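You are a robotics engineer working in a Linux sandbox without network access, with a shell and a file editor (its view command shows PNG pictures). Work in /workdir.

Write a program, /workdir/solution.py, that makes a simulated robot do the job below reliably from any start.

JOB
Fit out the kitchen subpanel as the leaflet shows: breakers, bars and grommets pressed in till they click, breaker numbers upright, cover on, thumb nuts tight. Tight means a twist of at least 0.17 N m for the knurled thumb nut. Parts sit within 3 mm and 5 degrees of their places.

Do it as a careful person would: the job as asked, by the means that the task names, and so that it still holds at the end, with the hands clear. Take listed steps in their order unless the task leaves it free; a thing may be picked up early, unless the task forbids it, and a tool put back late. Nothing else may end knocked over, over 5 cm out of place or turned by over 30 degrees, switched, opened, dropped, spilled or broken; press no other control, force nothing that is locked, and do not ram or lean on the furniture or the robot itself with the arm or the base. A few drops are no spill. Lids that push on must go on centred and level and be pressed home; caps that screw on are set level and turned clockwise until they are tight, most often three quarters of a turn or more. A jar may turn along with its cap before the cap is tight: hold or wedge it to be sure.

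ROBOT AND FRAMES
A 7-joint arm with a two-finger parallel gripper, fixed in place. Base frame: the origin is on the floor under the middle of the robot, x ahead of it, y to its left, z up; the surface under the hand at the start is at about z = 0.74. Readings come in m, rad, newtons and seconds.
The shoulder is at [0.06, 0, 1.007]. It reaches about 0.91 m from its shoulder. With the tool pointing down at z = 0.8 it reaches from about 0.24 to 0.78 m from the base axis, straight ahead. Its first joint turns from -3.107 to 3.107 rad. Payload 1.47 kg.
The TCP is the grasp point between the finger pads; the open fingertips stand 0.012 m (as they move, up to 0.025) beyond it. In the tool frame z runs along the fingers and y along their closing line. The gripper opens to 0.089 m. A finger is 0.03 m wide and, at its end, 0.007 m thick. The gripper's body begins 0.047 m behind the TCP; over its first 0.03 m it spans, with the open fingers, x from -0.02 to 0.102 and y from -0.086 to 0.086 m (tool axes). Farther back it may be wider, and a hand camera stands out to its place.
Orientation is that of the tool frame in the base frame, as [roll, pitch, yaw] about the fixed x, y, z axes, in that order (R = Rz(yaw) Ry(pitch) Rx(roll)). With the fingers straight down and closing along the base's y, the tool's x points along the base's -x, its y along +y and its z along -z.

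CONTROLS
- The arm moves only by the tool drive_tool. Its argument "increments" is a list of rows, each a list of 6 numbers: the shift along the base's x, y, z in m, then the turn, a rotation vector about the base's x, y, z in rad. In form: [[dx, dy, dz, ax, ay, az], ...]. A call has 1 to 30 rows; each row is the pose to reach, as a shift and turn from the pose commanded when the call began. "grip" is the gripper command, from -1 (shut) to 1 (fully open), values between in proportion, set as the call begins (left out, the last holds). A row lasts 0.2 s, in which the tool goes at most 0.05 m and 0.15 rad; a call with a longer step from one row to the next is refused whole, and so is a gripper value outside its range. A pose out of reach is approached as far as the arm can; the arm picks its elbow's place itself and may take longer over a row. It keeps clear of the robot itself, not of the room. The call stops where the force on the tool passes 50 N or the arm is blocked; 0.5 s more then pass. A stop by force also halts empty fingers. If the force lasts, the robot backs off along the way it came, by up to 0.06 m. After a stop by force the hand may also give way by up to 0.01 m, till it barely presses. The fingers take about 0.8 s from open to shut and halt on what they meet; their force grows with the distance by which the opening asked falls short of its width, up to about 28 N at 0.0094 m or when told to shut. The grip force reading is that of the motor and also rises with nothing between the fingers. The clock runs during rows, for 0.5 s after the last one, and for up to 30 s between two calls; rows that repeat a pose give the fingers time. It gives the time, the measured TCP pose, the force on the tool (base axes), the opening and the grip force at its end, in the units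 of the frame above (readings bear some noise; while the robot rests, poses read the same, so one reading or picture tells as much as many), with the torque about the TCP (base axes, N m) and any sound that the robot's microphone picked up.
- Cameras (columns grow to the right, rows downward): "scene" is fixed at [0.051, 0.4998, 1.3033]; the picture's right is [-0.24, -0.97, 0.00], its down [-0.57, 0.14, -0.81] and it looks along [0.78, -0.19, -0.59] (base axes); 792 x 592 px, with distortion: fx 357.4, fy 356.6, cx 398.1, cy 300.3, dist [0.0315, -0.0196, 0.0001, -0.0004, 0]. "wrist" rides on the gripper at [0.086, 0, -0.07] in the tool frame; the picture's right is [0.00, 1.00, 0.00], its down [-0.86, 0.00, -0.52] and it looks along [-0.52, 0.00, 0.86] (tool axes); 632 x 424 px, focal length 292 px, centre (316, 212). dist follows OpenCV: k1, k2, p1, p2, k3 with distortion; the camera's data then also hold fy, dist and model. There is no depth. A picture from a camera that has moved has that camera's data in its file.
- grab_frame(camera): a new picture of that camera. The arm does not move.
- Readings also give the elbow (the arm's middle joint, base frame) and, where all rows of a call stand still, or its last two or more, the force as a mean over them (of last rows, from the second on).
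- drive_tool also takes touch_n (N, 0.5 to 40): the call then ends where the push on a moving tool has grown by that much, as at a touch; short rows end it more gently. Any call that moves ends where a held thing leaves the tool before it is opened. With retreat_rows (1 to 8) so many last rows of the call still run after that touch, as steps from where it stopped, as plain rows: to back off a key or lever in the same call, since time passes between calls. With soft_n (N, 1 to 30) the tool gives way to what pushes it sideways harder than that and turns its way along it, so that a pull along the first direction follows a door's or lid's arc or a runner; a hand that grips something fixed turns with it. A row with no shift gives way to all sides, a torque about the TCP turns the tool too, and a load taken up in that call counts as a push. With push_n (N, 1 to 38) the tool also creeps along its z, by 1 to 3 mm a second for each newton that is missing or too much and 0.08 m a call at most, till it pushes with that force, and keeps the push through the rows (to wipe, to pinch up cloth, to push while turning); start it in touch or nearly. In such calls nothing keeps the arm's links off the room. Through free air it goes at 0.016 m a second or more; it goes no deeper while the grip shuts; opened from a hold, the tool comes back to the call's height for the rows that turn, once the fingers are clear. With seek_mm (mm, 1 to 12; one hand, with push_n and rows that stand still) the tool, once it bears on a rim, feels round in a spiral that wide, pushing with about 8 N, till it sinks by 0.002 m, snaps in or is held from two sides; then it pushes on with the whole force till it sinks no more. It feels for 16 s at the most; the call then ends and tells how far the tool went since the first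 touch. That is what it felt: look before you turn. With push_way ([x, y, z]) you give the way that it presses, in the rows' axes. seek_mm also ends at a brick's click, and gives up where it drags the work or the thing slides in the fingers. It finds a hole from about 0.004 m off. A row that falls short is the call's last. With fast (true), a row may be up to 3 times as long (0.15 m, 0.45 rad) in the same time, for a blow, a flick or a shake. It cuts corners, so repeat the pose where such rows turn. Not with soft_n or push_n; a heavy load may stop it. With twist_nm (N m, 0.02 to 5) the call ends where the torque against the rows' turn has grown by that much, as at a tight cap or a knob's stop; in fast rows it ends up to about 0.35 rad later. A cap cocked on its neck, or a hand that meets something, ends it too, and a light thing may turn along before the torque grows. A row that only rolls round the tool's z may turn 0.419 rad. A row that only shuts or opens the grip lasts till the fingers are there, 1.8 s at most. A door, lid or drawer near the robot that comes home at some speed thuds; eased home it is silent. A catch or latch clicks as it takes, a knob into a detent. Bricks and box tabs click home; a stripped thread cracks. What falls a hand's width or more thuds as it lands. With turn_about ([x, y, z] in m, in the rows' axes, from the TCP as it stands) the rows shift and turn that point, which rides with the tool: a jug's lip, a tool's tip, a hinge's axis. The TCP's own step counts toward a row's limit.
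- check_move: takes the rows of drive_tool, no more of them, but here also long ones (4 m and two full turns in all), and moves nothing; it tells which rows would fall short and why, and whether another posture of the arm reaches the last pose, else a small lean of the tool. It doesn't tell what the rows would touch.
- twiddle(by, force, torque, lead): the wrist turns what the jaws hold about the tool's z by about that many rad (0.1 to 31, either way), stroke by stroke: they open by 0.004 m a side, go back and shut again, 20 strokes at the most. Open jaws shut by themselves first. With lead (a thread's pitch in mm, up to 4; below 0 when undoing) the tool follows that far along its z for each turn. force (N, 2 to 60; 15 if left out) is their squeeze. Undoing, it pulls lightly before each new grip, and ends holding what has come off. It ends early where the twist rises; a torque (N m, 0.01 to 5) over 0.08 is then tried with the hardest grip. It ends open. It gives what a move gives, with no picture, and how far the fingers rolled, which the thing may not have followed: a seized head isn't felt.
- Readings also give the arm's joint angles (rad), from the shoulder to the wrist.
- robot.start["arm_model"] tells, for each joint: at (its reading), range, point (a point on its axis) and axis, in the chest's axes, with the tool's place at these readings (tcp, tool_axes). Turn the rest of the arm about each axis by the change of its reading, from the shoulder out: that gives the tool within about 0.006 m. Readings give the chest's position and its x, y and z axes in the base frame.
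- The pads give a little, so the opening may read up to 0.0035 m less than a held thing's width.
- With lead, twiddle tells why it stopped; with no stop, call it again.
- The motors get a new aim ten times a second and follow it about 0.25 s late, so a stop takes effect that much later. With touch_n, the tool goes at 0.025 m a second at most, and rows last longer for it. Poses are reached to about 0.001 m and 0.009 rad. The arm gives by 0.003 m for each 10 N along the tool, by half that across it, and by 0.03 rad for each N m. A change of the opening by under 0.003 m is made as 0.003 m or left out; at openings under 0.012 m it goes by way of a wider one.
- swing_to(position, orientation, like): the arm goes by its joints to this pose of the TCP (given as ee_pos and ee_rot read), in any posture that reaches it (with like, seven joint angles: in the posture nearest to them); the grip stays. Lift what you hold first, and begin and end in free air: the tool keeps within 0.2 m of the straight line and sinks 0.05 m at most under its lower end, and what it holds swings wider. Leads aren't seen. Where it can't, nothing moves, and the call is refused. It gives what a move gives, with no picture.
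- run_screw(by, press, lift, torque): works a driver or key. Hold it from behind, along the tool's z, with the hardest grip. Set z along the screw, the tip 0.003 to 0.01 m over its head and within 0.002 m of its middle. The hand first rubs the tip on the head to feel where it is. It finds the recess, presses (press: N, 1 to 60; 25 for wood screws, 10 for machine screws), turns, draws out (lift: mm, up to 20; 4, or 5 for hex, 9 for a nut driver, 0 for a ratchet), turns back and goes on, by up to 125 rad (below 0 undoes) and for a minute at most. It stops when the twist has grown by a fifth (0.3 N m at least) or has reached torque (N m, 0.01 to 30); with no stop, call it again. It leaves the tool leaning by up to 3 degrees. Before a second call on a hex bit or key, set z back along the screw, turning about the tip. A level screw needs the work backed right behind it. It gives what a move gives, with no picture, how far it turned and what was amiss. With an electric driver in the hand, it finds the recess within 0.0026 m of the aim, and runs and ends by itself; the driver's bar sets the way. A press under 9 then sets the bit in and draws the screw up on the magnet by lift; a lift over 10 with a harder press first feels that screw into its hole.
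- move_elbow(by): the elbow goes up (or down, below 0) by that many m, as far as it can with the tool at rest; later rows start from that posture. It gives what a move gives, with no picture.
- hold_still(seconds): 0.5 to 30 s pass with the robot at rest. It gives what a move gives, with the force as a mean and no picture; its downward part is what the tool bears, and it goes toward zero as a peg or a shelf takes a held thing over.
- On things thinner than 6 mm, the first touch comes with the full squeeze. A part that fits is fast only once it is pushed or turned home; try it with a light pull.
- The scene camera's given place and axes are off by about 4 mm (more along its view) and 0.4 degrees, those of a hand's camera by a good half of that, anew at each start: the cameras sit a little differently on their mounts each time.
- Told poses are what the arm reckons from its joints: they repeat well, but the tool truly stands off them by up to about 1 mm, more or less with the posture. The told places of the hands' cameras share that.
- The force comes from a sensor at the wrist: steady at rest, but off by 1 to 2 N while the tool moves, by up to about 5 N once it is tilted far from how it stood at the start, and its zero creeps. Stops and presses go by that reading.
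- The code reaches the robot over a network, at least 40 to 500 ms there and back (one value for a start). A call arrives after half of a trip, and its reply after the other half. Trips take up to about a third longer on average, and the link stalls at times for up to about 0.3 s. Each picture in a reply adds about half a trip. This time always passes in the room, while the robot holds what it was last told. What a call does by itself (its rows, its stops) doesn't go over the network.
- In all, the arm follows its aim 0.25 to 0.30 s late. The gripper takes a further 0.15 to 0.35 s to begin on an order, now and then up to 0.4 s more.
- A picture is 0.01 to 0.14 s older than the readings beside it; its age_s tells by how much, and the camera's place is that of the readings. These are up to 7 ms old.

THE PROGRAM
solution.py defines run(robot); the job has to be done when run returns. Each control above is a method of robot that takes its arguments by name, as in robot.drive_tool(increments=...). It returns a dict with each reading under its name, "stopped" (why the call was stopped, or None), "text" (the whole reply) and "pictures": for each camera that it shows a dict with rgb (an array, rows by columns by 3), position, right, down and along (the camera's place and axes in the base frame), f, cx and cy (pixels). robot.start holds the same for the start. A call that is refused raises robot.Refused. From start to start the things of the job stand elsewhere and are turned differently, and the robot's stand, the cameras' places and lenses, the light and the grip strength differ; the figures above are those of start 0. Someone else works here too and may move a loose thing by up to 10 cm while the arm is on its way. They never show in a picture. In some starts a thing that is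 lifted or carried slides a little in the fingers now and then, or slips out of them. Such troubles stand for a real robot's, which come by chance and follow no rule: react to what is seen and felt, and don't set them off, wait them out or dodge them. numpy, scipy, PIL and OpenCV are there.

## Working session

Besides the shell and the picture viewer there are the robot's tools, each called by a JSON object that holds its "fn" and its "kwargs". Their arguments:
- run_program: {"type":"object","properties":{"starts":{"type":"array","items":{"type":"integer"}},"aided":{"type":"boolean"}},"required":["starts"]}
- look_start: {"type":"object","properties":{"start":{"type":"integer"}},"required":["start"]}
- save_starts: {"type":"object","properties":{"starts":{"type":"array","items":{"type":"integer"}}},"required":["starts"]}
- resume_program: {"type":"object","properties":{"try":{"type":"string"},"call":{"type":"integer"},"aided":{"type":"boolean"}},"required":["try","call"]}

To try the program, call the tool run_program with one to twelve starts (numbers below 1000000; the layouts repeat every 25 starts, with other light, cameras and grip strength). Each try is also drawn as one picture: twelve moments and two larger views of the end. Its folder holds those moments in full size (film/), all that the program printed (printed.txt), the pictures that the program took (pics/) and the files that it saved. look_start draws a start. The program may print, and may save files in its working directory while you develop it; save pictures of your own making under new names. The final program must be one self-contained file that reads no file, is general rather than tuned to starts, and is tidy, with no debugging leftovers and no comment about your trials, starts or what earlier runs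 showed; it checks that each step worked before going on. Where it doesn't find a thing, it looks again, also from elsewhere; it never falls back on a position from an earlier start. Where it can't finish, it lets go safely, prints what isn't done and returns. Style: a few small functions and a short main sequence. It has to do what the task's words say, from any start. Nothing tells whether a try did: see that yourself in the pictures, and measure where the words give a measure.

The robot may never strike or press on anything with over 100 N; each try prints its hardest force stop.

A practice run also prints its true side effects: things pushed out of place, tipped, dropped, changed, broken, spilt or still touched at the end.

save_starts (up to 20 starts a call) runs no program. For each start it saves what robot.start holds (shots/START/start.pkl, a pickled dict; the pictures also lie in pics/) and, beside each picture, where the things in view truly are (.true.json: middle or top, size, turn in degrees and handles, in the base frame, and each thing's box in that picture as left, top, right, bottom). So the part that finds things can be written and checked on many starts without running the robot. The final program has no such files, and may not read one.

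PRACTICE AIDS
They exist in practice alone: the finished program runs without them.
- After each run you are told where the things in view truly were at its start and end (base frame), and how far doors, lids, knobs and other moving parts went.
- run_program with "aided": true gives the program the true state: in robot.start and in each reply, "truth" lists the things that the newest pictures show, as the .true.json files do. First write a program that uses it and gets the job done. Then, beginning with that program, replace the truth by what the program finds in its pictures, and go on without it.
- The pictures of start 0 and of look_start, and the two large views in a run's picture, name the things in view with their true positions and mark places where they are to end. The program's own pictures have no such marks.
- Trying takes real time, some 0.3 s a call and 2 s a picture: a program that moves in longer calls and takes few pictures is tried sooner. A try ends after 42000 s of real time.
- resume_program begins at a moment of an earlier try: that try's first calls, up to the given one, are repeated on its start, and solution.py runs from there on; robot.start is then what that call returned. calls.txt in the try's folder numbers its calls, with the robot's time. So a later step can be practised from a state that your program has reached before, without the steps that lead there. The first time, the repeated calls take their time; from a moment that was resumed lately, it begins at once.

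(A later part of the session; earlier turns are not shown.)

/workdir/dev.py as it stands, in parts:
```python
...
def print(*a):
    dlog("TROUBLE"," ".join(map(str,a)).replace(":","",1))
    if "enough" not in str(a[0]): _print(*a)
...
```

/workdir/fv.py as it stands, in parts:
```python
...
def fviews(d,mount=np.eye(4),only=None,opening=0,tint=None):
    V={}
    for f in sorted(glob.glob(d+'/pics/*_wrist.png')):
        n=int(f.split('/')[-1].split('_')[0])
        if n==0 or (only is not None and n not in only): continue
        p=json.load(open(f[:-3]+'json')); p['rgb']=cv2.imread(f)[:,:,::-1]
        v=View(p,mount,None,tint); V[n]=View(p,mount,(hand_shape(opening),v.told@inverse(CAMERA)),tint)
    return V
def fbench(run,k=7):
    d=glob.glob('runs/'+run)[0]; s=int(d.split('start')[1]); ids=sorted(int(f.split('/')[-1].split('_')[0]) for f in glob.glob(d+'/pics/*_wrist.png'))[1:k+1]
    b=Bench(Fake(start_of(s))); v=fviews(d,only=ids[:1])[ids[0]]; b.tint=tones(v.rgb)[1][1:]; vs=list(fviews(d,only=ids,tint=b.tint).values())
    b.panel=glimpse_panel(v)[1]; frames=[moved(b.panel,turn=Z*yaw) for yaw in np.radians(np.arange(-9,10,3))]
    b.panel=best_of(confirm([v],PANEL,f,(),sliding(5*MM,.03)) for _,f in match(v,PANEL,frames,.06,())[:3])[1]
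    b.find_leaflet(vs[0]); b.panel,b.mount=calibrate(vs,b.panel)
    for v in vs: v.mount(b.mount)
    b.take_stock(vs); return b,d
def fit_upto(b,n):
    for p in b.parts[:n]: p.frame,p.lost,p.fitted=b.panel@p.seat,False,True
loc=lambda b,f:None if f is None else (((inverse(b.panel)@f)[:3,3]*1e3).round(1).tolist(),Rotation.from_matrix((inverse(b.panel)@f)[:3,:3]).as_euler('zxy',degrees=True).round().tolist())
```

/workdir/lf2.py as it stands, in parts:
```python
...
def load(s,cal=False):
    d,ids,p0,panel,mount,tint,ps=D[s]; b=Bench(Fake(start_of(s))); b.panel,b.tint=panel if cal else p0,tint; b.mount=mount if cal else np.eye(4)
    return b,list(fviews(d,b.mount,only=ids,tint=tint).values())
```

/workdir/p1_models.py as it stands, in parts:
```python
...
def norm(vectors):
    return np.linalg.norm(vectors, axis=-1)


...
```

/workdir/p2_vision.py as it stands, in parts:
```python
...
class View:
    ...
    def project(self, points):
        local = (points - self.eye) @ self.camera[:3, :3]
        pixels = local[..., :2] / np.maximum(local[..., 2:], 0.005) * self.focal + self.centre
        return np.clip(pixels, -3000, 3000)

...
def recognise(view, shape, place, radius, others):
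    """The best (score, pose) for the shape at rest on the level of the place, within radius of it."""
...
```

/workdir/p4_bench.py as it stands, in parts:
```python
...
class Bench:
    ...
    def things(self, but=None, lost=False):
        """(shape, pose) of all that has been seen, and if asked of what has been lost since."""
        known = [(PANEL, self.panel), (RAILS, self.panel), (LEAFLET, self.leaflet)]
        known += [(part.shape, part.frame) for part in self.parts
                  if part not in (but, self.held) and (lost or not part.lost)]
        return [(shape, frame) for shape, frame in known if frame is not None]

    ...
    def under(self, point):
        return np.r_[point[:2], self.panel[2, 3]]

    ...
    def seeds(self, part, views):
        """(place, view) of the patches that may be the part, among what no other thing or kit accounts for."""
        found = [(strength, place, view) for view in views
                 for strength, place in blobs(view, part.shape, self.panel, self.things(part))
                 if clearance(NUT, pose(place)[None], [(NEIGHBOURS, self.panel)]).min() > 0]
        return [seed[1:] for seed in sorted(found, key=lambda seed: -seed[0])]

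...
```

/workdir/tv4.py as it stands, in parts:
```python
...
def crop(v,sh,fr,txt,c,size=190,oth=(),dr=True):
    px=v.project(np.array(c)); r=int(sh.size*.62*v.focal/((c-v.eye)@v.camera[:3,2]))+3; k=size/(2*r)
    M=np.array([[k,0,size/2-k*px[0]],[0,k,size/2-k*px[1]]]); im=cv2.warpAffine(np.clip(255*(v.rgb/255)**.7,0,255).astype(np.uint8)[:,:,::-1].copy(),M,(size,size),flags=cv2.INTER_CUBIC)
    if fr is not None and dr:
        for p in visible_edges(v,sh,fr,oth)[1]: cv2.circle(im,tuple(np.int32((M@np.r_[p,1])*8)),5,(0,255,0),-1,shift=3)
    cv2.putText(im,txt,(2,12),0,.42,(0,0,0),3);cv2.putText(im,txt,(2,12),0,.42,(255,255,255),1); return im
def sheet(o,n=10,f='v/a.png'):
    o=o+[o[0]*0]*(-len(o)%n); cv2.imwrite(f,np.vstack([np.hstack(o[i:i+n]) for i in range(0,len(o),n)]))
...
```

{"fn": "run_program", "kwargs": {"starts": [322,323,324,325,326,327,328,329,330,331,332,333]}}

```text
start 322: the program ran to its end; ended at 1489 s after 571 calls; force stops 0; side effects: none; picture: runs/032_start322/film.png
truly, at the start (base frame, m): steel panel cover middle [0.494, 0.139, 0.764], turned 133.0 degrees; grey double breaker middle [0.216, 0.504, 0.771], turned 176.0 degrees; red breaker middle [0.178, 0.687, 0.752], turned -101.0 degrees; blue breaker middle [0.293, 0.594, 0.752], turned -136.0 degrees; red breaker middle [0.112, 0.581, 0.752], turned 140.0 degrees; yellow breaker middle [0.082, 0.455, 0.771], turned -78.0 degrees; white neutral bar middle [0.566, 0.278, 0.747], turned -27.0 degrees; green ground bar middle [0.631, 0.171, 0.755], turned -45.0 degrees; cable grommet middle [0.721, 0.339, 0.748], turned 156.0 degrees; cable grommet middle [0.652, 0.222, 0.748], turned 152.0 degrees; knurled thumb nut middle [0.315, 0.746, 0.748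], turned -104.0 degrees; knurled thumb nut middle [0.295, 0.678, 0.748], turned -142.0 degrees; subpanel leaflet middle [0.525, 0.553, 0.873], turned -44.0 degrees
truly, at the end (base frame, m): steel panel cover middle [0.342, 0.35, 0.814], turned -45.0 degrees; grey double breaker middle [0.321, 0.407, 0.793], turned -45.0 degrees; red breaker middle [0.39, 0.338, 0.793], turned -45.0 degrees; blue breaker middle [0.371, 0.358, 0.793], turned -45.0 degrees; red breaker middle [0.351, 0.378, 0.793], turned -45.0 degrees; yellow breaker middle [0.41, 0.318, 0.793], turned -45.0 degrees; cable grommet middle [0.241, 0.326, 0.788], turned -45.0 degrees; cable grommet middle [0.319, 0.249, 0.788], turned 135.0 degrees; knurled thumb nut middle [0.383, 0.246, 0.813], turned -73.0 degrees; knurled thumb nut middle [0.239, 0.39, 0.813], turned 114.0 degrees; subpanel leaflet middle [0.525, 0.553, 0.873], turned -44.0 degrees
green bar: it was not found
green bar: it was not found

start 323: the program ran to its end; ended at 1748 s after 627 calls; force stops 0; side effects: none; picture: runs/032_start323/film.png
truly, at the start (base frame, m): steel panel cover middle [0.385, -0.033, 0.764], turned -90.0 degrees; grey double breaker middle [0.617, 0.547, 0.771], turned -36.0 degrees; red breaker middle [0.341, 0.442, 0.771], turned -106.0 degrees; blue breaker middle [0.338, 0.555, 0.752], turned 61.0 degrees; red breaker middle [0.505, 0.57, 0.752], turned 74.0 degrees; yellow breaker middle [0.358, 0.501, 0.771], turned -95.0 degrees; white neutral bar middle [0.579, 0.047, 0.747], turned 169.0 degrees; green ground bar middle [0.651, -0.046, 0.747], turned 95.0 degrees; cable grommet middle [0.552, 0.102, 0.748], turned 18.0 degrees; cable grommet middle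 [0.722, -0.007, 0.748], turned 106.0 degrees; knurled thumb nut middle [0.597, 0.312, 0.748], turned -107.0 degrees; knurled thumb nut middle [0.576, 0.257, 0.748], turned 172.0 degrees; chrome bell cover middle [0.44, -0.25, 0.758], turned -90.0 degrees; chrome bell cover middle [0.35, -0.25, 0.758], turned -90.0 degrees; subpanel leaflet middle [0.75, 0.264, 0.873], turned -86.0 degrees
truly, at the end (base frame, m): steel panel cover middle [0.441, 0.255, 0.814], turned -90.0 degrees; grey double breaker middle [0.465, 0.311, 0.793], turned -90.0 degrees; red breaker middle [0.465, 0.213, 0.793], turned -90.0 degrees; blue breaker middle [0.465, 0.241, 0.793], turned -90.0 degrees; red breaker middle [0.465, 0.269, 0.793], turned -90.0 degrees; yellow breaker middle [0.465, 0.185, 0.793], turned -90.0 degrees; cable grommet middle [0.352, 0.2, 0.788], turned 90.0 degrees; cable grommet middle [0.352, 0.31, 0.788], turned 90.0 degrees; knurled thumb nut middle [0.395, 0.153, 0.813], turned 113.0 degrees; knurled thumb nut middle [0.395, 0.357, 0.813], turned 51.0 degrees; subpanel leaflet middle [0.75, 0.264, 0.873], turned -86.0 degrees
white bar: the grip missed
white bar: it slipped out of the fingers
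green bar: it is not where it was
green bar: it was not found
right grommet: it slipped out of the fingers

start 324: the program ran to its end; ended at 1547 s after 548 calls; force stops 0; side effects: none; picture: runs/032_start324/film.png
truly, at the start (base frame, m): steel panel cover middle [0.435, -0.083, 0.764], turned -90.0 degrees; grey double breaker middle [0.555, 0.473, 0.771], turned -23.0 degrees; red breaker middle [0.694, 0.497, 0.752], turned 24.0 degrees; blue breaker middle [0.353, 0.386, 0.752], turned -137.0 degrees; red breaker middle [0.517, 0.39, 0.771], turned -107.0 degrees; yellow breaker middle [0.341, 0.498, 0.752], turned -44.0 degrees; white neutral bar middle [0.604, -0.198, 0.747], turned 110.0 degrees; green ground bar middle [0.648, -0.086, 0.747], turned 4.0 degrees; cable grommet middle [0.562, -0.016, 0.748], turned -15.0 degrees; cable grommet middle [0.572, -0.071, 0.748], turned 11.0 degrees; knurled thumb nut middle [0.37, 0.123, 0.748], turned 116.0 degrees; knurled thumb nut middle [0.437, 0.392, 0.748], turned 143.0 degrees
truly, at the end (base frame, m): steel panel cover middle [0.491, 0.205, 0.814], turned -90.0 degrees; grey double breaker middle [0.515, 0.261, 0.793], turned -90.0 degrees; red breaker middle [0.515, 0.219, 0.793], turned -90.0 degrees; blue breaker middle [0.515, 0.191, 0.793], turned -90.0 degrees; red breaker middle [0.515, 0.163, 0.793], turned -90.0 degrees; yellow breaker middle [0.515, 0.135, 0.793], turned -90.0 degrees; cable grommet middle [0.402, 0.15, 0.788], turned 90.0 degrees; cable grommet middle [0.402, 0.26, 0.788], turned 90.0 degrees; knurled thumb nut middle [0.445, 0.103, 0.813], turned 137.0 degrees; knurled thumb nut middle [0.445, 0.307, 0.813], turned 78.0 degrees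; subpanel leaflet middle [0.756, 0.218, 0.873], turned -87.0 degrees
green bar: it did not click

start 325: the program ran to its end; ended at 1514 s after 610 calls; force stops 0; side effects: none; picture: runs/032_start325/film.png
truly, at the start (base frame, m): steel panel cover middle [0.485, -0.133, 0.764], turned -90.0 degrees; grey double breaker middle [0.689, 0.384, 0.771], turned -6.0 degrees; red breaker middle [0.406, 0.348, 0.752], turned -85.0 degrees; blue breaker middle [0.417, 0.452, 0.752], turned -162.0 degrees; red breaker middle [0.587, 0.517, 0.752], turned -135.0 degrees; yellow breaker middle [0.527, 0.354, 0.752], turned -38.0 degrees; white neutral bar middle [0.684, -0.007, 0.747], turned 167.0 degrees; green ground bar middle [0.76, -0.155, 0.747], turned 50.0 degrees; cable grommet middle [0.668, -0.155, 0.748], turned 61.0 degrees; cable grommet middle [0.612, -0.017, 0.748], turned -110.0 degrees; knurled thumb nut middle [0.776, 0.419, 0.748], turned 120.0 degrees; knurled thumb nut middle [0.529, 0.438, 0.748], turned 94.0 degrees
truly, at the end (base frame, m): steel panel cover middle [0.54, 0.154, 0.814], turned -90.0 degrees; grey double breaker middle [0.565, 0.211, 0.793], turned -90.0 degrees; red breaker middle [0.565, 0.113, 0.793], turned -90.0 degrees; blue breaker middle [0.565, 0.141, 0.793], turned -90.0 degrees; red breaker middle [0.565, 0.169, 0.793], turned -90.0 degrees; yellow breaker middle [0.565, 0.085, 0.793], turned -90.0 degrees; cable grommet middle [0.452, 0.21, 0.788], turned -90.0 degrees; cable grommet middle [0.452, 0.1, 0.788], turned 90.0 degrees; knurled thumb nut middle [0.495, 0.257, 0.813], turned 147.0 degrees; knurled thumb nut middle [0.495, 0.053, 0.813], turned 138.0 degrees; subpanel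 leaflet middle [0.851, 0.157, 0.873], turned -94.0 degrees
left red breaker: it slipped out of the fingers
blue breaker: it slipped out of the fingers
left grommet: it slipped out of the fingers
right grommet: it slipped out of the fingers

start 326: the program ran to its end; ended at 1314 s after 522 calls; force stops 0; side effects: none; picture: runs/032_start326/film.png
truly, at the start (base frame, m): steel panel cover middle [0.557, 0.078, 0.763], turned -49.0 degrees; grey double breaker middle [0.122, 0.629, 0.771], turned -154.0 degrees; red breaker middle [0.411, 0.476, 0.771], turned -126.0 degrees; blue breaker middle [0.351, 0.688, 0.752], turned -74.0 degrees; red breaker middle [0.216, 0.477, 0.752], turned -146.0 degrees; yellow breaker middle [0.098, 0.42, 0.752], turned 121.0 degrees; white neutral bar middle [0.28, 0.214, 0.747], turned -51.0 degrees; green ground bar middle [0.516, 0.295, 0.747], turned -130.0 degrees; cable grommet middle [0.477, 0.39, 0.748], turned -127.0 degrees; cable grommet middle [0.735, 0.23, 0.748], turned -68.0 degrees; knurled thumb nut middle [0.316, 0.597, 0.748], turned -53.0 degrees; knurled thumb nut middle [0.057, 0.526, 0.748], turned 34.0 degrees; subpanel leaflet middle [0.606, 0.504, 0.873], turned -39.0 degrees
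truly, at the end (base frame, m): steel panel cover middle [0.344, 0.351, 0.814], turned -45.0 degrees; grey double breaker middle [0.321, 0.407, 0.793], turned -45.0 degrees; red breaker middle [0.39, 0.338, 0.793], turned -45.0 degrees; blue breaker middle [0.37, 0.358, 0.793], turned -45.0 degrees; red breaker middle [0.351, 0.378, 0.793], turned -45.0 degrees; yellow breaker middle [0.41, 0.318, 0.793], turned -45.0 degrees; cable grommet middle [0.319, 0.249, 0.788], turned 135.0 degrees; cable grommet middle [0.241, 0.326, 0.788], turned 135.0 degrees; knurled thumb nut middle [0.383, 0.246, 0.813], turned -180.0 degrees; knurled thumb nut middle [0.239, 0.39, 0.813], turned -47.0 degrees; subpanel leaflet middle [0.606, 0.504, 0.873], turned -39.0 degrees

start 327: the program ran to its end; ended at 1500 s after 520 calls; force stops 0; side effects: subpanel grommet1 on the floor; picture: runs/032_start327/film.png
truly, at the start (base frame, m): steel panel cover middle [0.427, 0.047, 0.764], turned -84.0 degrees; grey double breaker middle [0.577, 0.573, 0.771], turned -168.0 degrees; red breaker middle [0.353, 0.665, 0.752], turned 0.0 degrees; blue breaker middle [0.423, 0.567, 0.752], turned -126.0 degrees; red breaker middle [0.623, 0.32, 0.771], turned -176.0 degrees; yellow breaker middle [0.351, 0.448, 0.752], turned 148.0 degrees; white neutral bar middle [0.569, 0.118, 0.755], turned -90.0 degrees; green ground bar middle [0.724, -0.056, 0.747], turned 62.0 degrees; cable grommet middle [0.637, 0.189, 0.748], turned -109.0 degrees; cable grommet middle [0.732, 0.092, 0.748], turned -7.0 degrees; knurled thumb nut middle [0.55, 0.491, 0.748], turned -39.0 degrees; knurled thumb nut middle [0.51, 0.562, 0.748], turned -34.0 degrees
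truly, at the end (base frame, m): steel panel cover middle [0.427, 0.047, 0.764], turned -84.0 degrees; grey double breaker middle [0.515, 0.361, 0.793], turned -90.0 degrees; red breaker middle [0.515, 0.263, 0.793], turned -90.0 degrees; blue breaker middle [0.515, 0.291, 0.793], turned -90.0 degrees; red breaker middle [0.515, 0.319, 0.793], turned -90.0 degrees; yellow breaker middle [0.515, 0.235, 0.793], turned -90.0 degrees; white neutral bar middle [0.44, 0.353, 0.77], turned 90.0 degrees; green ground bar middle [0.44, 0.257, 0.77], turned 90.0 degrees; cable grommet middle [0.637, 0.189, 0.748], turned -109.0 degrees; knurled thumb nut middle [0.55, 0.491, 0.748], turned -39.0 degrees; knurled thumb nut middle [0.51, 0.562, 0.748], turned -34.0 degrees; chrome bell cover middle [0.4, -0.2, 0.758], turned -90.0 degrees; chrome bell cover middle [0.49, -0.2, 0.758], turned -90.0 degrees; brass bonnet nut middle [0.4, -0.275, 0.747], turned -90.0 degrees; brass bonnet nut middle [0.48, -0.275, 0.747], turned -90.0 degrees; ribbed spout collar middle [0.57, -0.265, 0.755], turned -90.0 degrees
left grommet: it slipped out of the fingers
left grommet: it is not where it was
left grommet: the grip missed
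left grommet: it was not found
left grommet: the grip missed
left grommet: the grip missed
left grommet: the grip missed
left grommet: it was not found
Stopping: the left grommet could not be fitted. Not done: left grommet, right grommet, cover, left nut, right nut.

start 328: the program ran to its end; ended at 1073 s after 413 calls; force stops 0; side effects: none; picture: runs/032_start328/film.png
truly, at the start (base frame, m): steel panel cover middle [0.437, 0.178, 0.764], turned -45.0 degrees; grey double breaker middle [0.202, 0.67, 0.771], turned -65.0 degrees; red breaker middle [0.131, 0.568, 0.752], turned -135.0 degrees; blue breaker middle [0.065, 0.716, 0.752], turned 59.0 degrees; red breaker middle [0.211, 0.295, 0.771], turned 61.0 degrees; yellow breaker middle [-0.019, 0.534, 0.752], turned -52.0 degrees; white neutral bar middle [0.669, 0.434, 0.747], turned -45.0 degrees; green ground bar middle [0.536, 0.274, 0.747], turned 152.0 degrees; cable grommet middle [0.625, 0.345, 0.748], turned 48.0 degrees; cable grommet middle [0.644, 0.245, 0.748], turned -124.0 degrees; knurled thumb nut middle [0.457, 0.337, 0.748], turned -170.0 degrees; knurled thumb nut middle [0.074, 0.508, 0.748], turned -117.0 degrees; chrome bell cover middle [0.629, 0.064, 0.758], turned -45.0 degrees; chrome bell cover middle [0.566, 0.0, 0.758], turned -45.0 degrees
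truly, at the end (base frame, m): steel panel cover middle [0.272, 0.42, 0.814], turned -45.0 degrees; grey double breaker middle [0.25, 0.478, 0.793], turned -45.0 degrees; red breaker middle [0.28, 0.448, 0.793], turned -45.0 degrees; blue breaker middle [0.3, 0.429, 0.793], turned -45.0 degrees; red breaker middle [0.32, 0.409, 0.793], turned -45.0 degrees; yellow breaker middle [0.339, 0.389, 0.793], turned -45.0 degrees; cable grommet middle [0.171, 0.397, 0.788], turned -45.0 degrees; cable grommet middle [0.248, 0.319, 0.788], turned -45.0 degrees; knurled thumb nut middle [0.168, 0.461, 0.813], turned -78.0 degrees; knurled thumb nut middle [0.312, 0.317, 0.813], turned 163.0 degrees; subpanel leaflet middle [0.476, 0.648, 0.873], turned -48.0 degrees

start 329: the program ran to its end; ended at 1251 s after 512 calls; force stops 0; side effects: none; picture: runs/032_start329/film.png
truly, at the start (base frame, m): steel panel cover middle [0.535, -0.183, 0.764], turned -90.0 degrees; grey double breaker middle [0.603, 0.342, 0.771], turned 172.0 degrees; red breaker middle [0.464, 0.291, 0.752], turned 86.0 degrees; blue breaker middle [0.759, 0.42, 0.752], turned -6.0 degrees; red breaker middle [0.496, 0.43, 0.752], turned -177.0 degrees; yellow breaker middle [0.519, 0.358, 0.771], turned -93.0 degrees; white neutral bar middle [0.734, -0.343, 0.747], turned -66.0 degrees; green ground bar middle [0.739, -0.221, 0.747], turned 142.0 degrees; cable grommet middle [0.695, -0.118, 0.748], turned 100.0 degrees; cable grommet middle [0.661, -0.206, 0.748], turned 44.0 degrees; knurled thumb nut middle [0.737, 0.027, 0.748], turned 56.0 degrees; knurled thumb nut middle [0.678, 0.336, 0.748], turned -124.0 degrees
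truly, at the end (base frame, m): steel panel cover middle [0.59, 0.106, 0.814], turned -90.0 degrees; grey double breaker middle [0.615, 0.161, 0.793], turned -90.0 degrees; red breaker middle [0.615, 0.063, 0.793], turned -90.0 degrees; blue breaker middle [0.615, 0.091, 0.793], turned -90.0 degrees; red breaker middle [0.615, 0.119, 0.793], turned -90.0 degrees; yellow breaker middle [0.615, 0.035, 0.793], turned -90.0 degrees; cable grommet middle [0.502, 0.05, 0.788], turned -90.0 degrees; cable grommet middle [0.502, 0.16, 0.788], turned 90.0 degrees; knurled thumb nut middle [0.545, 0.003, 0.813], turned -112.0 degrees; knurled thumb nut middle [0.545, 0.207, 0.813], turned -54.0 degrees; subpanel leaflet middle [0.877, 0.122, 0.873], turned -89.0 degrees

start 330: the program ran to its end; ended at 1400 s after 516 calls; force stops 0; side effects: none; picture: runs/032_start330/film.png
truly, at the start (base frame, m): steel panel cover middle [0.508, 0.108, 0.764], turned -45.0 degrees; grey double breaker middle [0.185, 0.591, 0.771], turned 38.0 degrees; red breaker middle [0.257, 0.512, 0.752], turned -49.0 degrees; blue breaker middle [0.255, 0.756, 0.752], turned 31.0 degrees; red breaker middle [0.159, 0.45, 0.752], turned -59.0 degrees; yellow breaker middle [0.07, 0.496, 0.752], turned 122.0 degrees; white neutral bar middle [0.599, 0.277, 0.747], turned -63.0 degrees; green ground bar middle [0.274, 0.21, 0.747], turned -1.0 degrees; cable grommet middle [0.54, 0.347, 0.748], turned -32.0 degrees; cable grommet middle [0.741, 0.258, 0.748], turned 154.0 degrees; knurled thumb nut middle [0.24, 0.631, 0.748], turned -12.0 degrees; knurled thumb nut middle [0.243, 0.276, 0.748], turned 53.0 degrees
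truly, at the end (base frame, m): steel panel cover middle [0.344, 0.35, 0.814], turned -45.0 degrees; grey double breaker middle [0.321, 0.407, 0.793], turned -45.0 degrees; red breaker middle [0.39, 0.338, 0.793], turned -45.0 degrees; blue breaker middle [0.37, 0.358, 0.793], turned -45.0 degrees; red breaker middle [0.351, 0.378, 0.793], turned -45.0 degrees; yellow breaker middle [0.41, 0.318, 0.793], turned -45.0 degrees; cable grommet middle [0.319, 0.249, 0.788], turned 135.0 degrees; cable grommet middle [0.241, 0.326, 0.788], turned 135.0 degrees; knurled thumb nut middle [0.239, 0.39, 0.813], turned 0.0 degrees; knurled thumb nut middle [0.383, 0.246, 0.813], turned 28.0 degrees; subpanel leaflet middle [0.522, 0.565, 0.873], turned -46.0 degrees

start 331: the program ran to its end; ended at 1286 s after 465 calls; force stops 0; side effects: none; picture: runs/032_start331/film.png
truly, at the start (base frame, m): steel panel cover middle [0.437, 0.178, 0.764], turned -45.0 degrees; grey double breaker middle [0.053, 0.501, 0.771], turned -125.0 degrees; red breaker middle [0.195, 0.682, 0.752], turned 69.0 degrees; blue breaker middle [0.077, 0.736, 0.752], turned 0.0 degrees; red breaker middle [-0.005, 0.636, 0.752], turned -19.0 degrees; yellow breaker middle [0.13, 0.578, 0.752], turned -36.0 degrees; white neutral bar middle [0.265, 0.604, 0.747], turned -44.0 degrees; green ground bar middle [0.586, 0.307, 0.755], turned -53.0 degrees; cable grommet middle [0.512, 0.311, 0.748], turned 142.0 degrees; cable grommet middle [0.639, 0.189, 0.748], turned -114.0 degrees; knurled thumb nut middle [0.421, 0.455, 0.748], turned 47.0 degrees; knurled thumb nut middle [0.317, 0.76, 0.748], turned -168.0 degrees
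truly, at the end (base frame, m): steel panel cover middle [0.271, 0.422, 0.814], turned -45.0 degrees; grey double breaker middle [0.25, 0.478, 0.793], turned -45.0 degrees; red breaker middle [0.32, 0.409, 0.793], turned -45.0 degrees; blue breaker middle [0.3, 0.429, 0.793], turned -45.0 degrees; red breaker middle [0.28, 0.448, 0.793], turned -45.0 degrees; yellow breaker middle [0.339, 0.389, 0.793], turned -45.0 degrees; cable grommet middle [0.248, 0.319, 0.788], turned 135.0 degrees; cable grommet middle [0.171, 0.397, 0.788], turned -45.0 degrees; knurled thumb nut middle [0.312, 0.317, 0.813], turned 68.0 degrees; knurled thumb nut middle [0.168, 0.461, 0.813], turned -75.0 degrees; subpanel leaflet middle [0.504, 0.581, 0.873], turned -44.0 degrees

start 332: the program ran to its end; ended at 1528 s after 604 calls; force stops 0; side effects: none; picture: runs/032_start332/film.png
truly, at the start (base frame, m): steel panel cover middle [0.437, 0.249, 0.764], turned -45.0 degrees; grey double breaker middle [0.054, 0.785, 0.771], turned -152.0 degrees; red breaker middle [0.047, 0.524, 0.752], turned 154.0 degrees; blue breaker middle [-0.004, 0.619, 0.752], turned -93.0 degrees; red breaker middle [0.192, 0.809, 0.752], turned 38.0 degrees; yellow breaker middle [0.104, 0.434, 0.752], turned 60.0 degrees; white neutral bar middle [0.455, 0.414, 0.747], turned -48.0 degrees; green ground bar middle [0.596, 0.408, 0.747], turned -46.0 degrees; cable grommet middle [0.178, 0.394, 0.748], turned 126.0 degrees; cable grommet middle [0.64, 0.289, 0.748], turned 97.0 degrees; knurled thumb nut middle [0.084, 0.663, 0.748], turned 91.0 degrees; knurled thumb nut middle [0.198, 0.657, 0.748], turned -84.0 degrees
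truly, at the end (base frame, m): steel panel cover middle [0.272, 0.491, 0.814], turned -45.0 degrees; grey double breaker middle [0.25, 0.549, 0.793], turned -45.0 degrees; red breaker middle [0.32, 0.479, 0.793], turned -45.0 degrees; blue breaker middle [0.3, 0.499, 0.793], turned -45.0 degrees; red breaker middle [0.28, 0.519, 0.793], turned -45.0 degrees; yellow breaker middle [0.339, 0.46, 0.793], turned -45.0 degrees; cable grommet middle [0.248, 0.39, 0.788], turned -45.0 degrees; cable grommet middle [0.171, 0.468, 0.788], turned 135.0 degrees; knurled thumb nut middle [0.168, 0.532, 0.813], turned 65.0 degrees; knurled thumb nut middle [0.312, 0.388, 0.813], turned -18.0 degrees; subpanel leaflet middle [0.48, 0.678, 0.873], turned -42.0 degrees
left red breaker: something is in the way of the fingers
green bar: it slipped out of the fingers
left grommet: it slipped out of the fingers

start 333: the program ran to its end; ended at 1306 s after 528 calls; force stops 0; side effects: none; picture: runs/032_start333/film.png
truly, at the start (base frame, m): steel panel cover middle [0.385, -0.133, 0.764], turned -90.0 degrees; grey double breaker middle [0.34, 0.432, 0.771], turned 28.0 degrees; red breaker middle [0.552, 0.341, 0.752], turned 23.0 degrees; blue breaker middle [0.59, 0.455, 0.752], turned 139.0 degrees; red breaker middle [0.47, 0.506, 0.752], turned -34.0 degrees; yellow breaker middle [0.309, 0.301, 0.752], turned 148.0 degrees; white neutral bar middle [0.734, -0.15, 0.747], turned -89.0 degrees; green ground bar middle [0.521, -0.113, 0.747], turned 69.0 degrees; cable grommet middle [0.286, 0.026, 0.748], turned -16.0 degrees; cable grommet middle [0.594, -0.165, 0.748], turned 18.0 degrees; knurled thumb nut middle [0.575, 0.061, 0.748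], turned -27.0 degrees; knurled thumb nut middle [0.463, 0.311, 0.748], turned -65.0 degrees
truly, at the end (base frame, m): steel panel cover middle [0.441, 0.154, 0.814], turned -90.0 degrees; grey double breaker middle [0.465, 0.211, 0.793], turned -90.0 degrees; red breaker middle [0.465, 0.113, 0.793], turned -90.0 degrees; blue breaker middle [0.465, 0.141, 0.793], turned -90.0 degrees; red breaker middle [0.465, 0.169, 0.793], turned -90.0 degrees; yellow breaker middle [0.465, 0.085, 0.793], turned -90.0 degrees; cable grommet middle [0.352, 0.1, 0.788], turned -90.0 degrees; cable grommet middle [0.352, 0.21, 0.788], turned -90.0 degrees; knurled thumb nut middle [0.395, 0.257, 0.813], turned -161.0 degrees; knurled thumb nut middle [0.395, 0.053, 0.813], turned -134.0 degrees; subpanel leaflet middle [0.736, 0.132, 0.873], turned -92.0 degrees
blue breaker: the grip missed
```

```bash
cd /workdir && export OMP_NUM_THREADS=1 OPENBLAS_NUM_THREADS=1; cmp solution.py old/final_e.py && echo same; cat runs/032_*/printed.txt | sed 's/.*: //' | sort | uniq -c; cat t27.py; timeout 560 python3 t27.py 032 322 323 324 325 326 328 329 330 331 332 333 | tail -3
```

```text
same
      1 it did not click
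      2 it is not where it was
      9 it slipped out of the fingers
      5 it was not found
      1 left grommet, right grommet, cover, left nut, right nut.
      1 something is in the way of the fingers
      6 the grip missed
# list of pictures of a final run, with camera place in the panel frame; sheet of last record view before the cover
from fv import *
o=[]
for s in sys.argv[2:]:
    b,d=fbench(f'{sys.argv[1]}_start{s}'); V=fviews(d,b.mount,tint=b.tint); I=inverse(b.panel); rec=[]
    for n,v in V.items():
        t=apply(I,v.onto(v.eye+v.camera[:3,2],b.panel[2,3])[None])[0]
        if norm(t[:2]-[.03,-.07])<.012 and v.eye[2]>1.03: rec.append(n)
    sc=[confirm([V[n]],COVER,b.panel@b.parts[9].seat,[],floating(MM,.01))[0] for n in rec]
    k=max(i for i,n in enumerate(rec) if sc[i]<sc[-1]-.12); v=V[rec[k]]; fit_upto(b,9); r=[]
    for p in b.parts[5:7]:
        score,f=confirm([v],p.shape,p.frame,b.things(p),floating(2*MM,.03)); r.append((round(score,2),(offset(p.frame,f)*1e3).round(1).tolist()))
    print(s,rec[k],r)
    g=grid(np.arange(110,-110,-.7)*MM,np.arange(-130,130,.7)*MM,[.045])[:,[1,0,2]].reshape(315,-1,3)
    im=sample(bgr(v,g=.7),v.project(apply(b.panel,g))); cv2.putText(im,str(s),(5,20),0,.6,(0,0,255),2); o.append(im)
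sheet(o,4)
331 413 [(np.float64(0.45), [-0.5, -0.4, -0.2, -30.2, 8.8, 1.3]), (np.float64(0.38), [0.2, 0.4, -0.9, 10.4, -4.2, 0.1])]
332 584 [(np.float64(0.48), [-0.6, -0.7, 0.8, -30.8, 14.6, 1.5]), (np.float64(0.41), [0.1, 0.4, -1.5, 4.3, 9.2, 17.0])]
333 489 [(np.float64(0.36), [-1.1, -0.7, 2.3, 0.6, 45.6, 3.2]), (np.float64(0.29), [-0.7, -0.6, -1.1, -4.0, 35.3, 2.8])]
```

View /workdir/v/a.png

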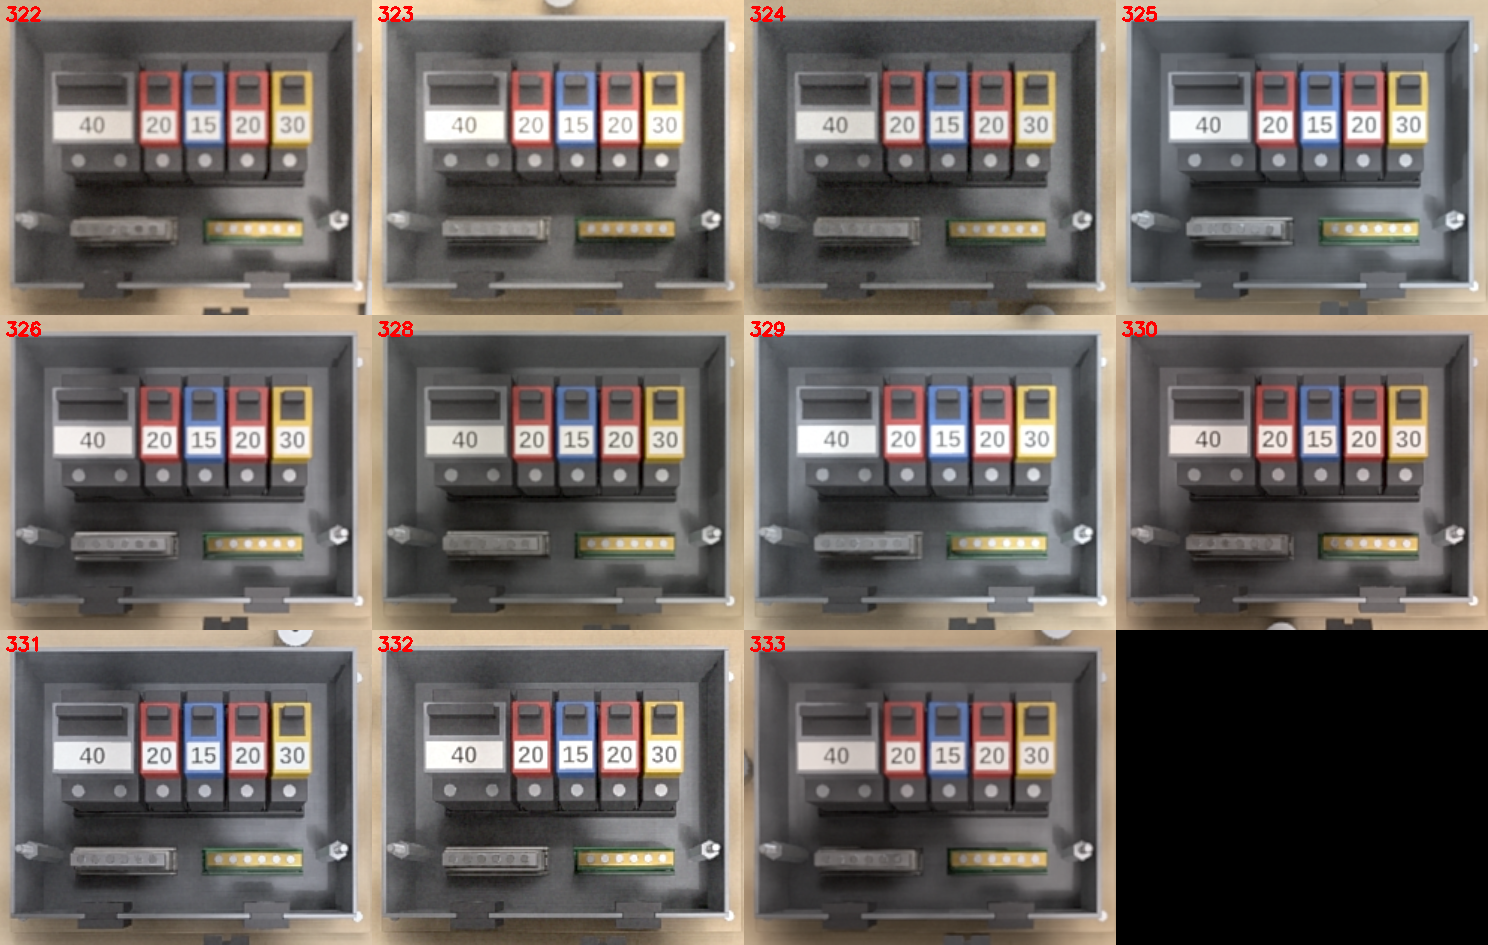

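```bash
cd /workdir && cat fv.py ps.py; ls runs/032_start327 runs/032_start327/pics | head -12; sed -n 1,3p runs/032_start322/calls.txt; for s in 322 323 327; do echo $s; grep grab_frame runs/032_start$s/calls.txt | awk '{printf "%s ",$1}'; echo; done
```

```text
# views and bench state from a run without dev log
from lib import *
def fviews(d,mount=np.eye(4),only=None,opening=0,tint=None):
    V={}
    for f in sorted(glob.glob(d+'/pics/*_wrist.png')):
        n=int(f.split('/')[-1].split('_')[0])
        if n==0 or (only is not None and n not in only): continue
        p=json.load(open(f[:-3]+'json')); p['rgb']=cv2.imread(f)[:,:,::-1]
        v=View(p,mount,None,tint); V[n]=View(p,mount,(hand_shape(opening),v.told@inverse(CAMERA)),tint)
    return V
def fbench(run,k=7):
    d=glob.glob('runs/'+run)[0]; s=int(d.split('start')[1]); ids=sorted(int(f.split('/')[-1].split('_')[0]) for f in glob.glob(d+'/pics/*_wrist.png'))[1:k+1]
    b=Bench(Fake(start_of(s))); v=fviews(d,only=ids[:1])[ids[0]]; b.tint=tones(v.rgb)[1][1:]; vs=list(fviews(d,only=ids,tint=b.tint).values())
    b.panel=glimpse_panel(v)[1]; frames=[moved(b.panel,turn=Z*yaw) for yaw in np.radians(np.arange(-9,10,3))]
    b.panel=best_of(confirm([v],PANEL,f,(),sliding(5*MM,.03)) for _,f in match(v,PANEL,frames,.06,())[:3])[1]
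    b.find_leaflet(vs[0]); b.panel,b.mount=calibrate(vs,b.panel)
    for v in vs: v.mount(b.mount)
    b.take_stock(vs); return b,d
def fit_upto(b,n):
    for p in b.parts[:n]: p.frame,p.lost,p.fitted=b.panel@p.seat,False,True
loc=lambda b,f:None if f is None else (((inverse(b.panel)@f)[:3,3]*1e3).round(1).tolist(),Rotation.from_matrix((inverse(b.panel)@f)[:3,:3]).as_euler('zxy',degrees=True).round().tolist())
# sheet of raw pictures of a run: ps.py RUNDIR cols ids...
import sys,glob,cv2,numpy as np
d=glob.glob('runs/'+sys.argv[1])[0]; cols=int(sys.argv[2]); o=[]
for k in sys.argv[3:]:
    f=glob.glob(f'{d}/pics/{int(k):03d}_*.png')[0]; im=cv2.imread(f); im=cv2.resize(im,(632,424))
    im=(255*(im/255.)**.75).astype(np.uint8); cv2.putText(im,k,(5,20),0,.7,(0,255,0),2); o.append(im)
while len(o)%cols: o.append(np.zeros_like(o[0]))
cv2.imwrite('v/a.png',np.vstack([np.hstack(o[i:i+cols]) for i in range(0,len(o),cols)]))
runs/032_start327:
calls.txt
film
film.png
pics
printed.txt
solution.py

runs/032_start327/pics:
000_scene.json
000_scene.png
000_wrist.json
1 2.1 s drive_tool
2 6.8 s swing_to
3 6.9 s grab_frame
322
3 5 7 9 11 13 15 18 21 28 36 39 48 54 62 70 74 81 89 97 103 113 120 124 131 137 145 151 161 169 172 185 192 196 202 210 223 231 239 246 249 251 253 255 257 259 261 263 266 268 270 273 277 279 282 284 286 288 290 292 295 297 299 302 306 308 310 312 317 319 321 323 325 327 329 332 334 338 341 350 360 365 374 382 390 398 407 414 418 424 432 440 448 457 468 471 479 486 491 498 504 512 526 531 538 546 557 571 
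323
3 5 7 9 11 14 16 19 23 30 36 43 51 55 63 69 78 85 89 98 106 114 120 129 138 141 150 157 160 170 177 180 188 190 192 194 197 207 209 211 213 215 217 220 232 240 253 264 267 269 271 273 275 277 279 282 285 291 297 307 315 320 322 324 326 328 330 333 336 338 340 342 344 346 348 350 353 355 357 359 361 364 366 368 371 382 389 394 400 408 416 424 426 428 430 432 434 437 448 455 458 468 470 472 474 476 478 481 483 485 488 495 503 511 519 522 531 539 548 556 559 568 575 578 586 600 604 613 627 
327
3 5 7 9 11 13 15 18 22 36 42 51 58 61 69 76 79 91 97 105 111 120 127 130 139 145 154 161 164 177 185 195 201 209 216 219 229 236 239 246 254 262 270 282 289 292 301 303 305 307 309 311 313 315 317 320 323 325 327 329 331 333 335 337 339 341 343 346 352 354 356 358 360 362 364 366 368 370 372 374 376 378 380 382 384 386 388 390 392 394 397 400 402 404 406 408 410 412 414 417 425 427 429 431 433 435 437 439 441 444 450 452 454 456 458 460 463 465 467 469 471 474 480 482 484 487 489 491 493 495 499 501 503 505 507 509 511 513 515 517 519 
```

```bash
cd /workdir && export OMP_NUM_THREADS=1 OPENBLAS_NUM_THREADS=1; cat > t73.py <<'E'
from fv import *
b,d=fbench('032_start322'); p=b.parts[6]
print([(q.name,q.lost) for q in b.parts if q.lost], 'cover',loc(b,b.parts[9].frame))
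for q in b.parts[5:9]: print(q.name,loc(b,q.frame))
fit_upto(b,6); V=fviews(d,b.mount,tint=b.tint); c=np.array([.631,.171,.755]); o=[]
for n,v in V.items():
    if n<16 or 246<n<345:
        px=v.project(c)
        if (abs(px-v.centre)<v.centre-15).all():
            S=[s for s,_ in b.seeds(p,[v])]; rank=next((i for i,s in enumerate(S) if norm((s-c)[:2])<.03),None)
            r=recognise(v,p.shape,b.under(c),.03,b.things(p))
            o.append(crop(v,p.shape,r[1],f'{n} r{rank} {r[0]:.2f}',c,size=170,dr=True))
sheet(o[:32],8)
E
timeout 500 python3 t73.py; sed -n 290,304p runs/032_start327/calls.txt | tr '\n' ';'
```

```text
[('green bar', True)] cover ([256.2, -43.0, 12.3], [178.0, -0.0, -0.0])
white bar ([204.7, 121.9, 6.6], [90.0, 72.0, 90.0])
green bar None
left grommet ([281.5, 246.4, 7.7], [-90.0, -68.0, -90.0])
right grommet ([312.9, 115.2, 7.9], [-90.0, -74.0, -90.0])
290 543.8 s swing_to;291 545.6 s drive_tool;292 545.7 s grab_frame;293 550.7 s drive_tool;294 552.1 s drive_tool;295 553.5 s drive_tool;296 555.5 s swing_to;297 556.9 s swing_to;298 559.0 s drive_tool;299 560.6 s drive_tool;300 566.4 s swing_to;301 566.4 s grab_frame;302 571.2 s swing_to;303 571.3 s grab_frame;304 572.9 s swing_to;
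```

View /workdir/v/a.png

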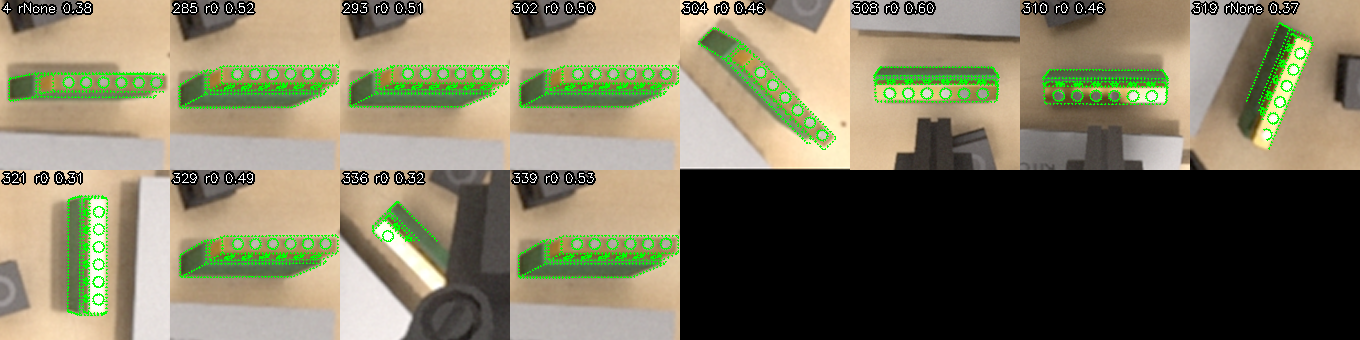

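```bash
cd /workdir && export OMP_NUM_THREADS=1; ls runs/032_start327/film; python3 - <<'E'
import glob,json,cv2,numpy as np
d='runs/032_start327'; F=sorted(glob.glob(d+'/pics/*_wrist.png')); ids=[int(f.split('/')[-1].split('_')[0]) for f in F]
sel=[f for f,i in zip(F,ids) if 280<=i<=325][:9]; o=[]
for f in sel:
    im=cv2.resize(cv2.imread(f),(506,339)); j=json.load(open(f[:-3]+'json')); cv2.putText(im,f.split('/')[-1][:3]+' '+str(np.round(j['position'],2)),(5,20),0,.6,(0,0,255),2); o.append(im)
while len(o)%3:o.append(o[0]*0)
cv2.imwrite('v/a.png',np.vstack([np.hstack(o[i:i+3]) for i in range(0,len(o),3)]))
E
```

```text
00_0s.png
01_71s.png
02_115s.png
03_171s.png
04_241s.png
05_347s.png
06_480s.png
07_657s.png
08_932s.png
09_1130s.png
10_1339s.png
11_1500s.png
```

View /workdir/v/a.png

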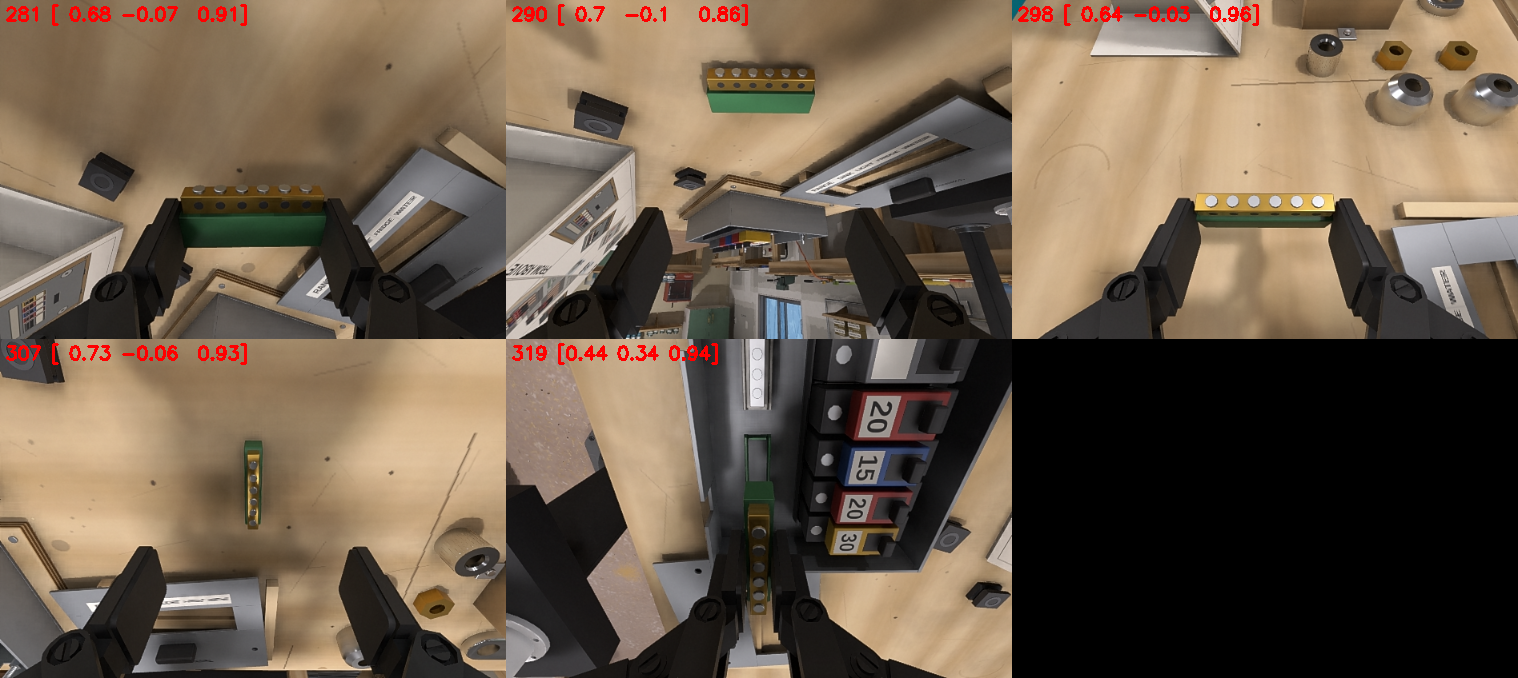

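View /workdir/runs/032_start327/film.png

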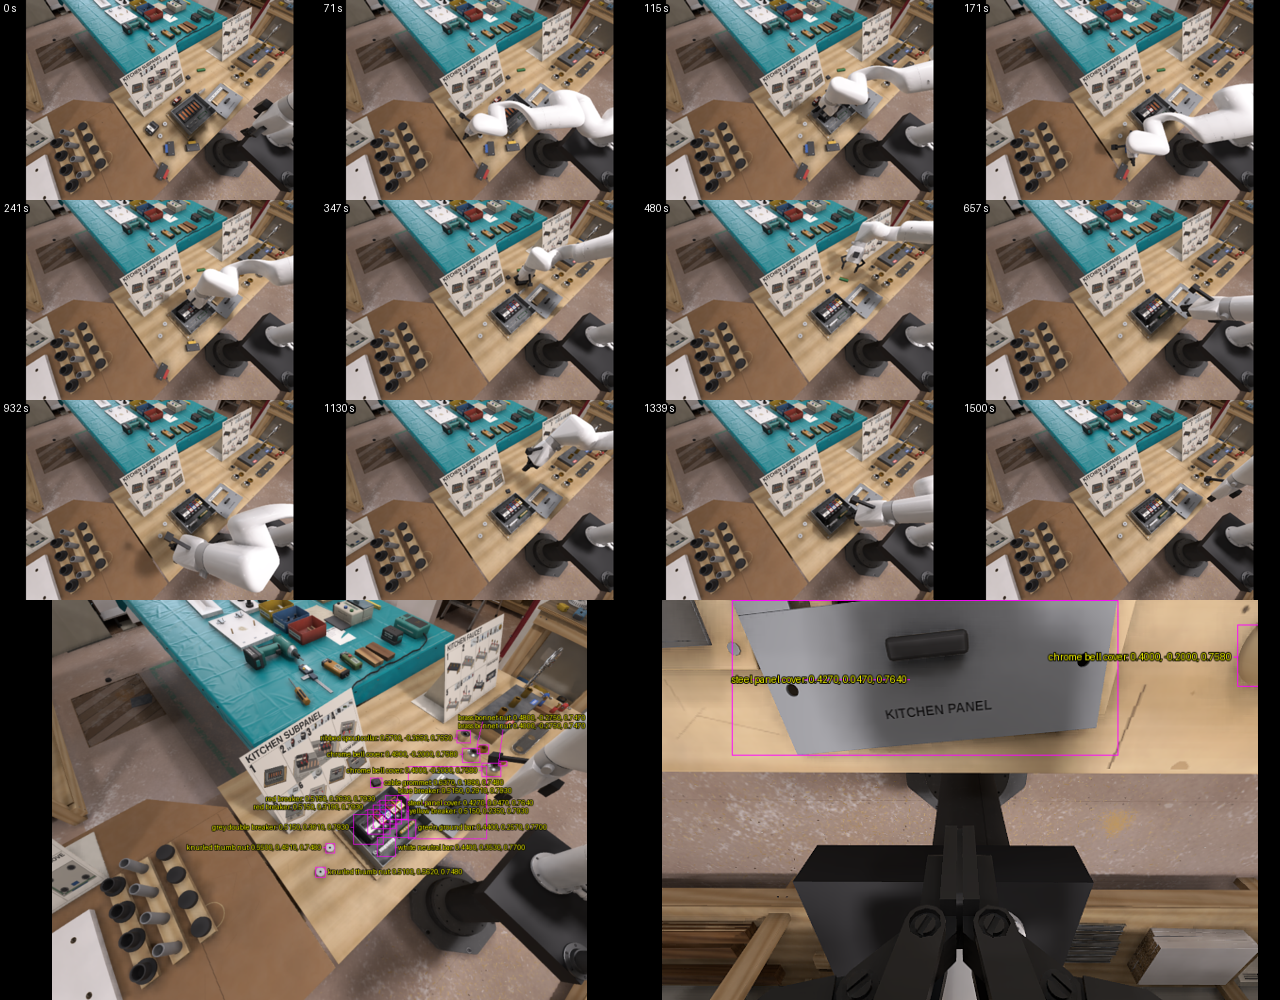

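```bash
cd /workdir && export OMP_NUM_THREADS=1; python3 - <<'E'
import glob,json,cv2,numpy as np
d='runs/032_start327'; F=sorted(glob.glob(d+'/pics/*_wrist.png'),key=lambda f:int(f.split('/')[-1].split('_')[0]))[1:]
C=[int(l.split()[0]) for l in open(d+'/calls.txt') if 'grab_frame' in l]; o=[]
for f,c in zip(F,C):
    if c in (289,292,301,305,311,313):
        im=cv2.resize(cv2.imread(f),(506,339)); j=json.load(open(f[:-3]+'json')); cv2.putText(im,f'call {c} '+str(np.round(j['position'],2)),(5,20),0,.6,(0,0,255),2); o.append(im)
print(len(F),len(C))
cv2.imwrite('v/a.png',np.vstack([np.hstack(o[i:i+3]) for i in range(0,len(o),3)]))
E
cmp solution.py old/final_e.py && cmp solution.py runs/032_start333/solution.py && echo "solution.py is the file that was run"; grep -nE "dlog|truth|pickle|open\(|DEV|start [0-9]|trial " solution.py
```

```text
141 141
solution.py is the file that was run
```

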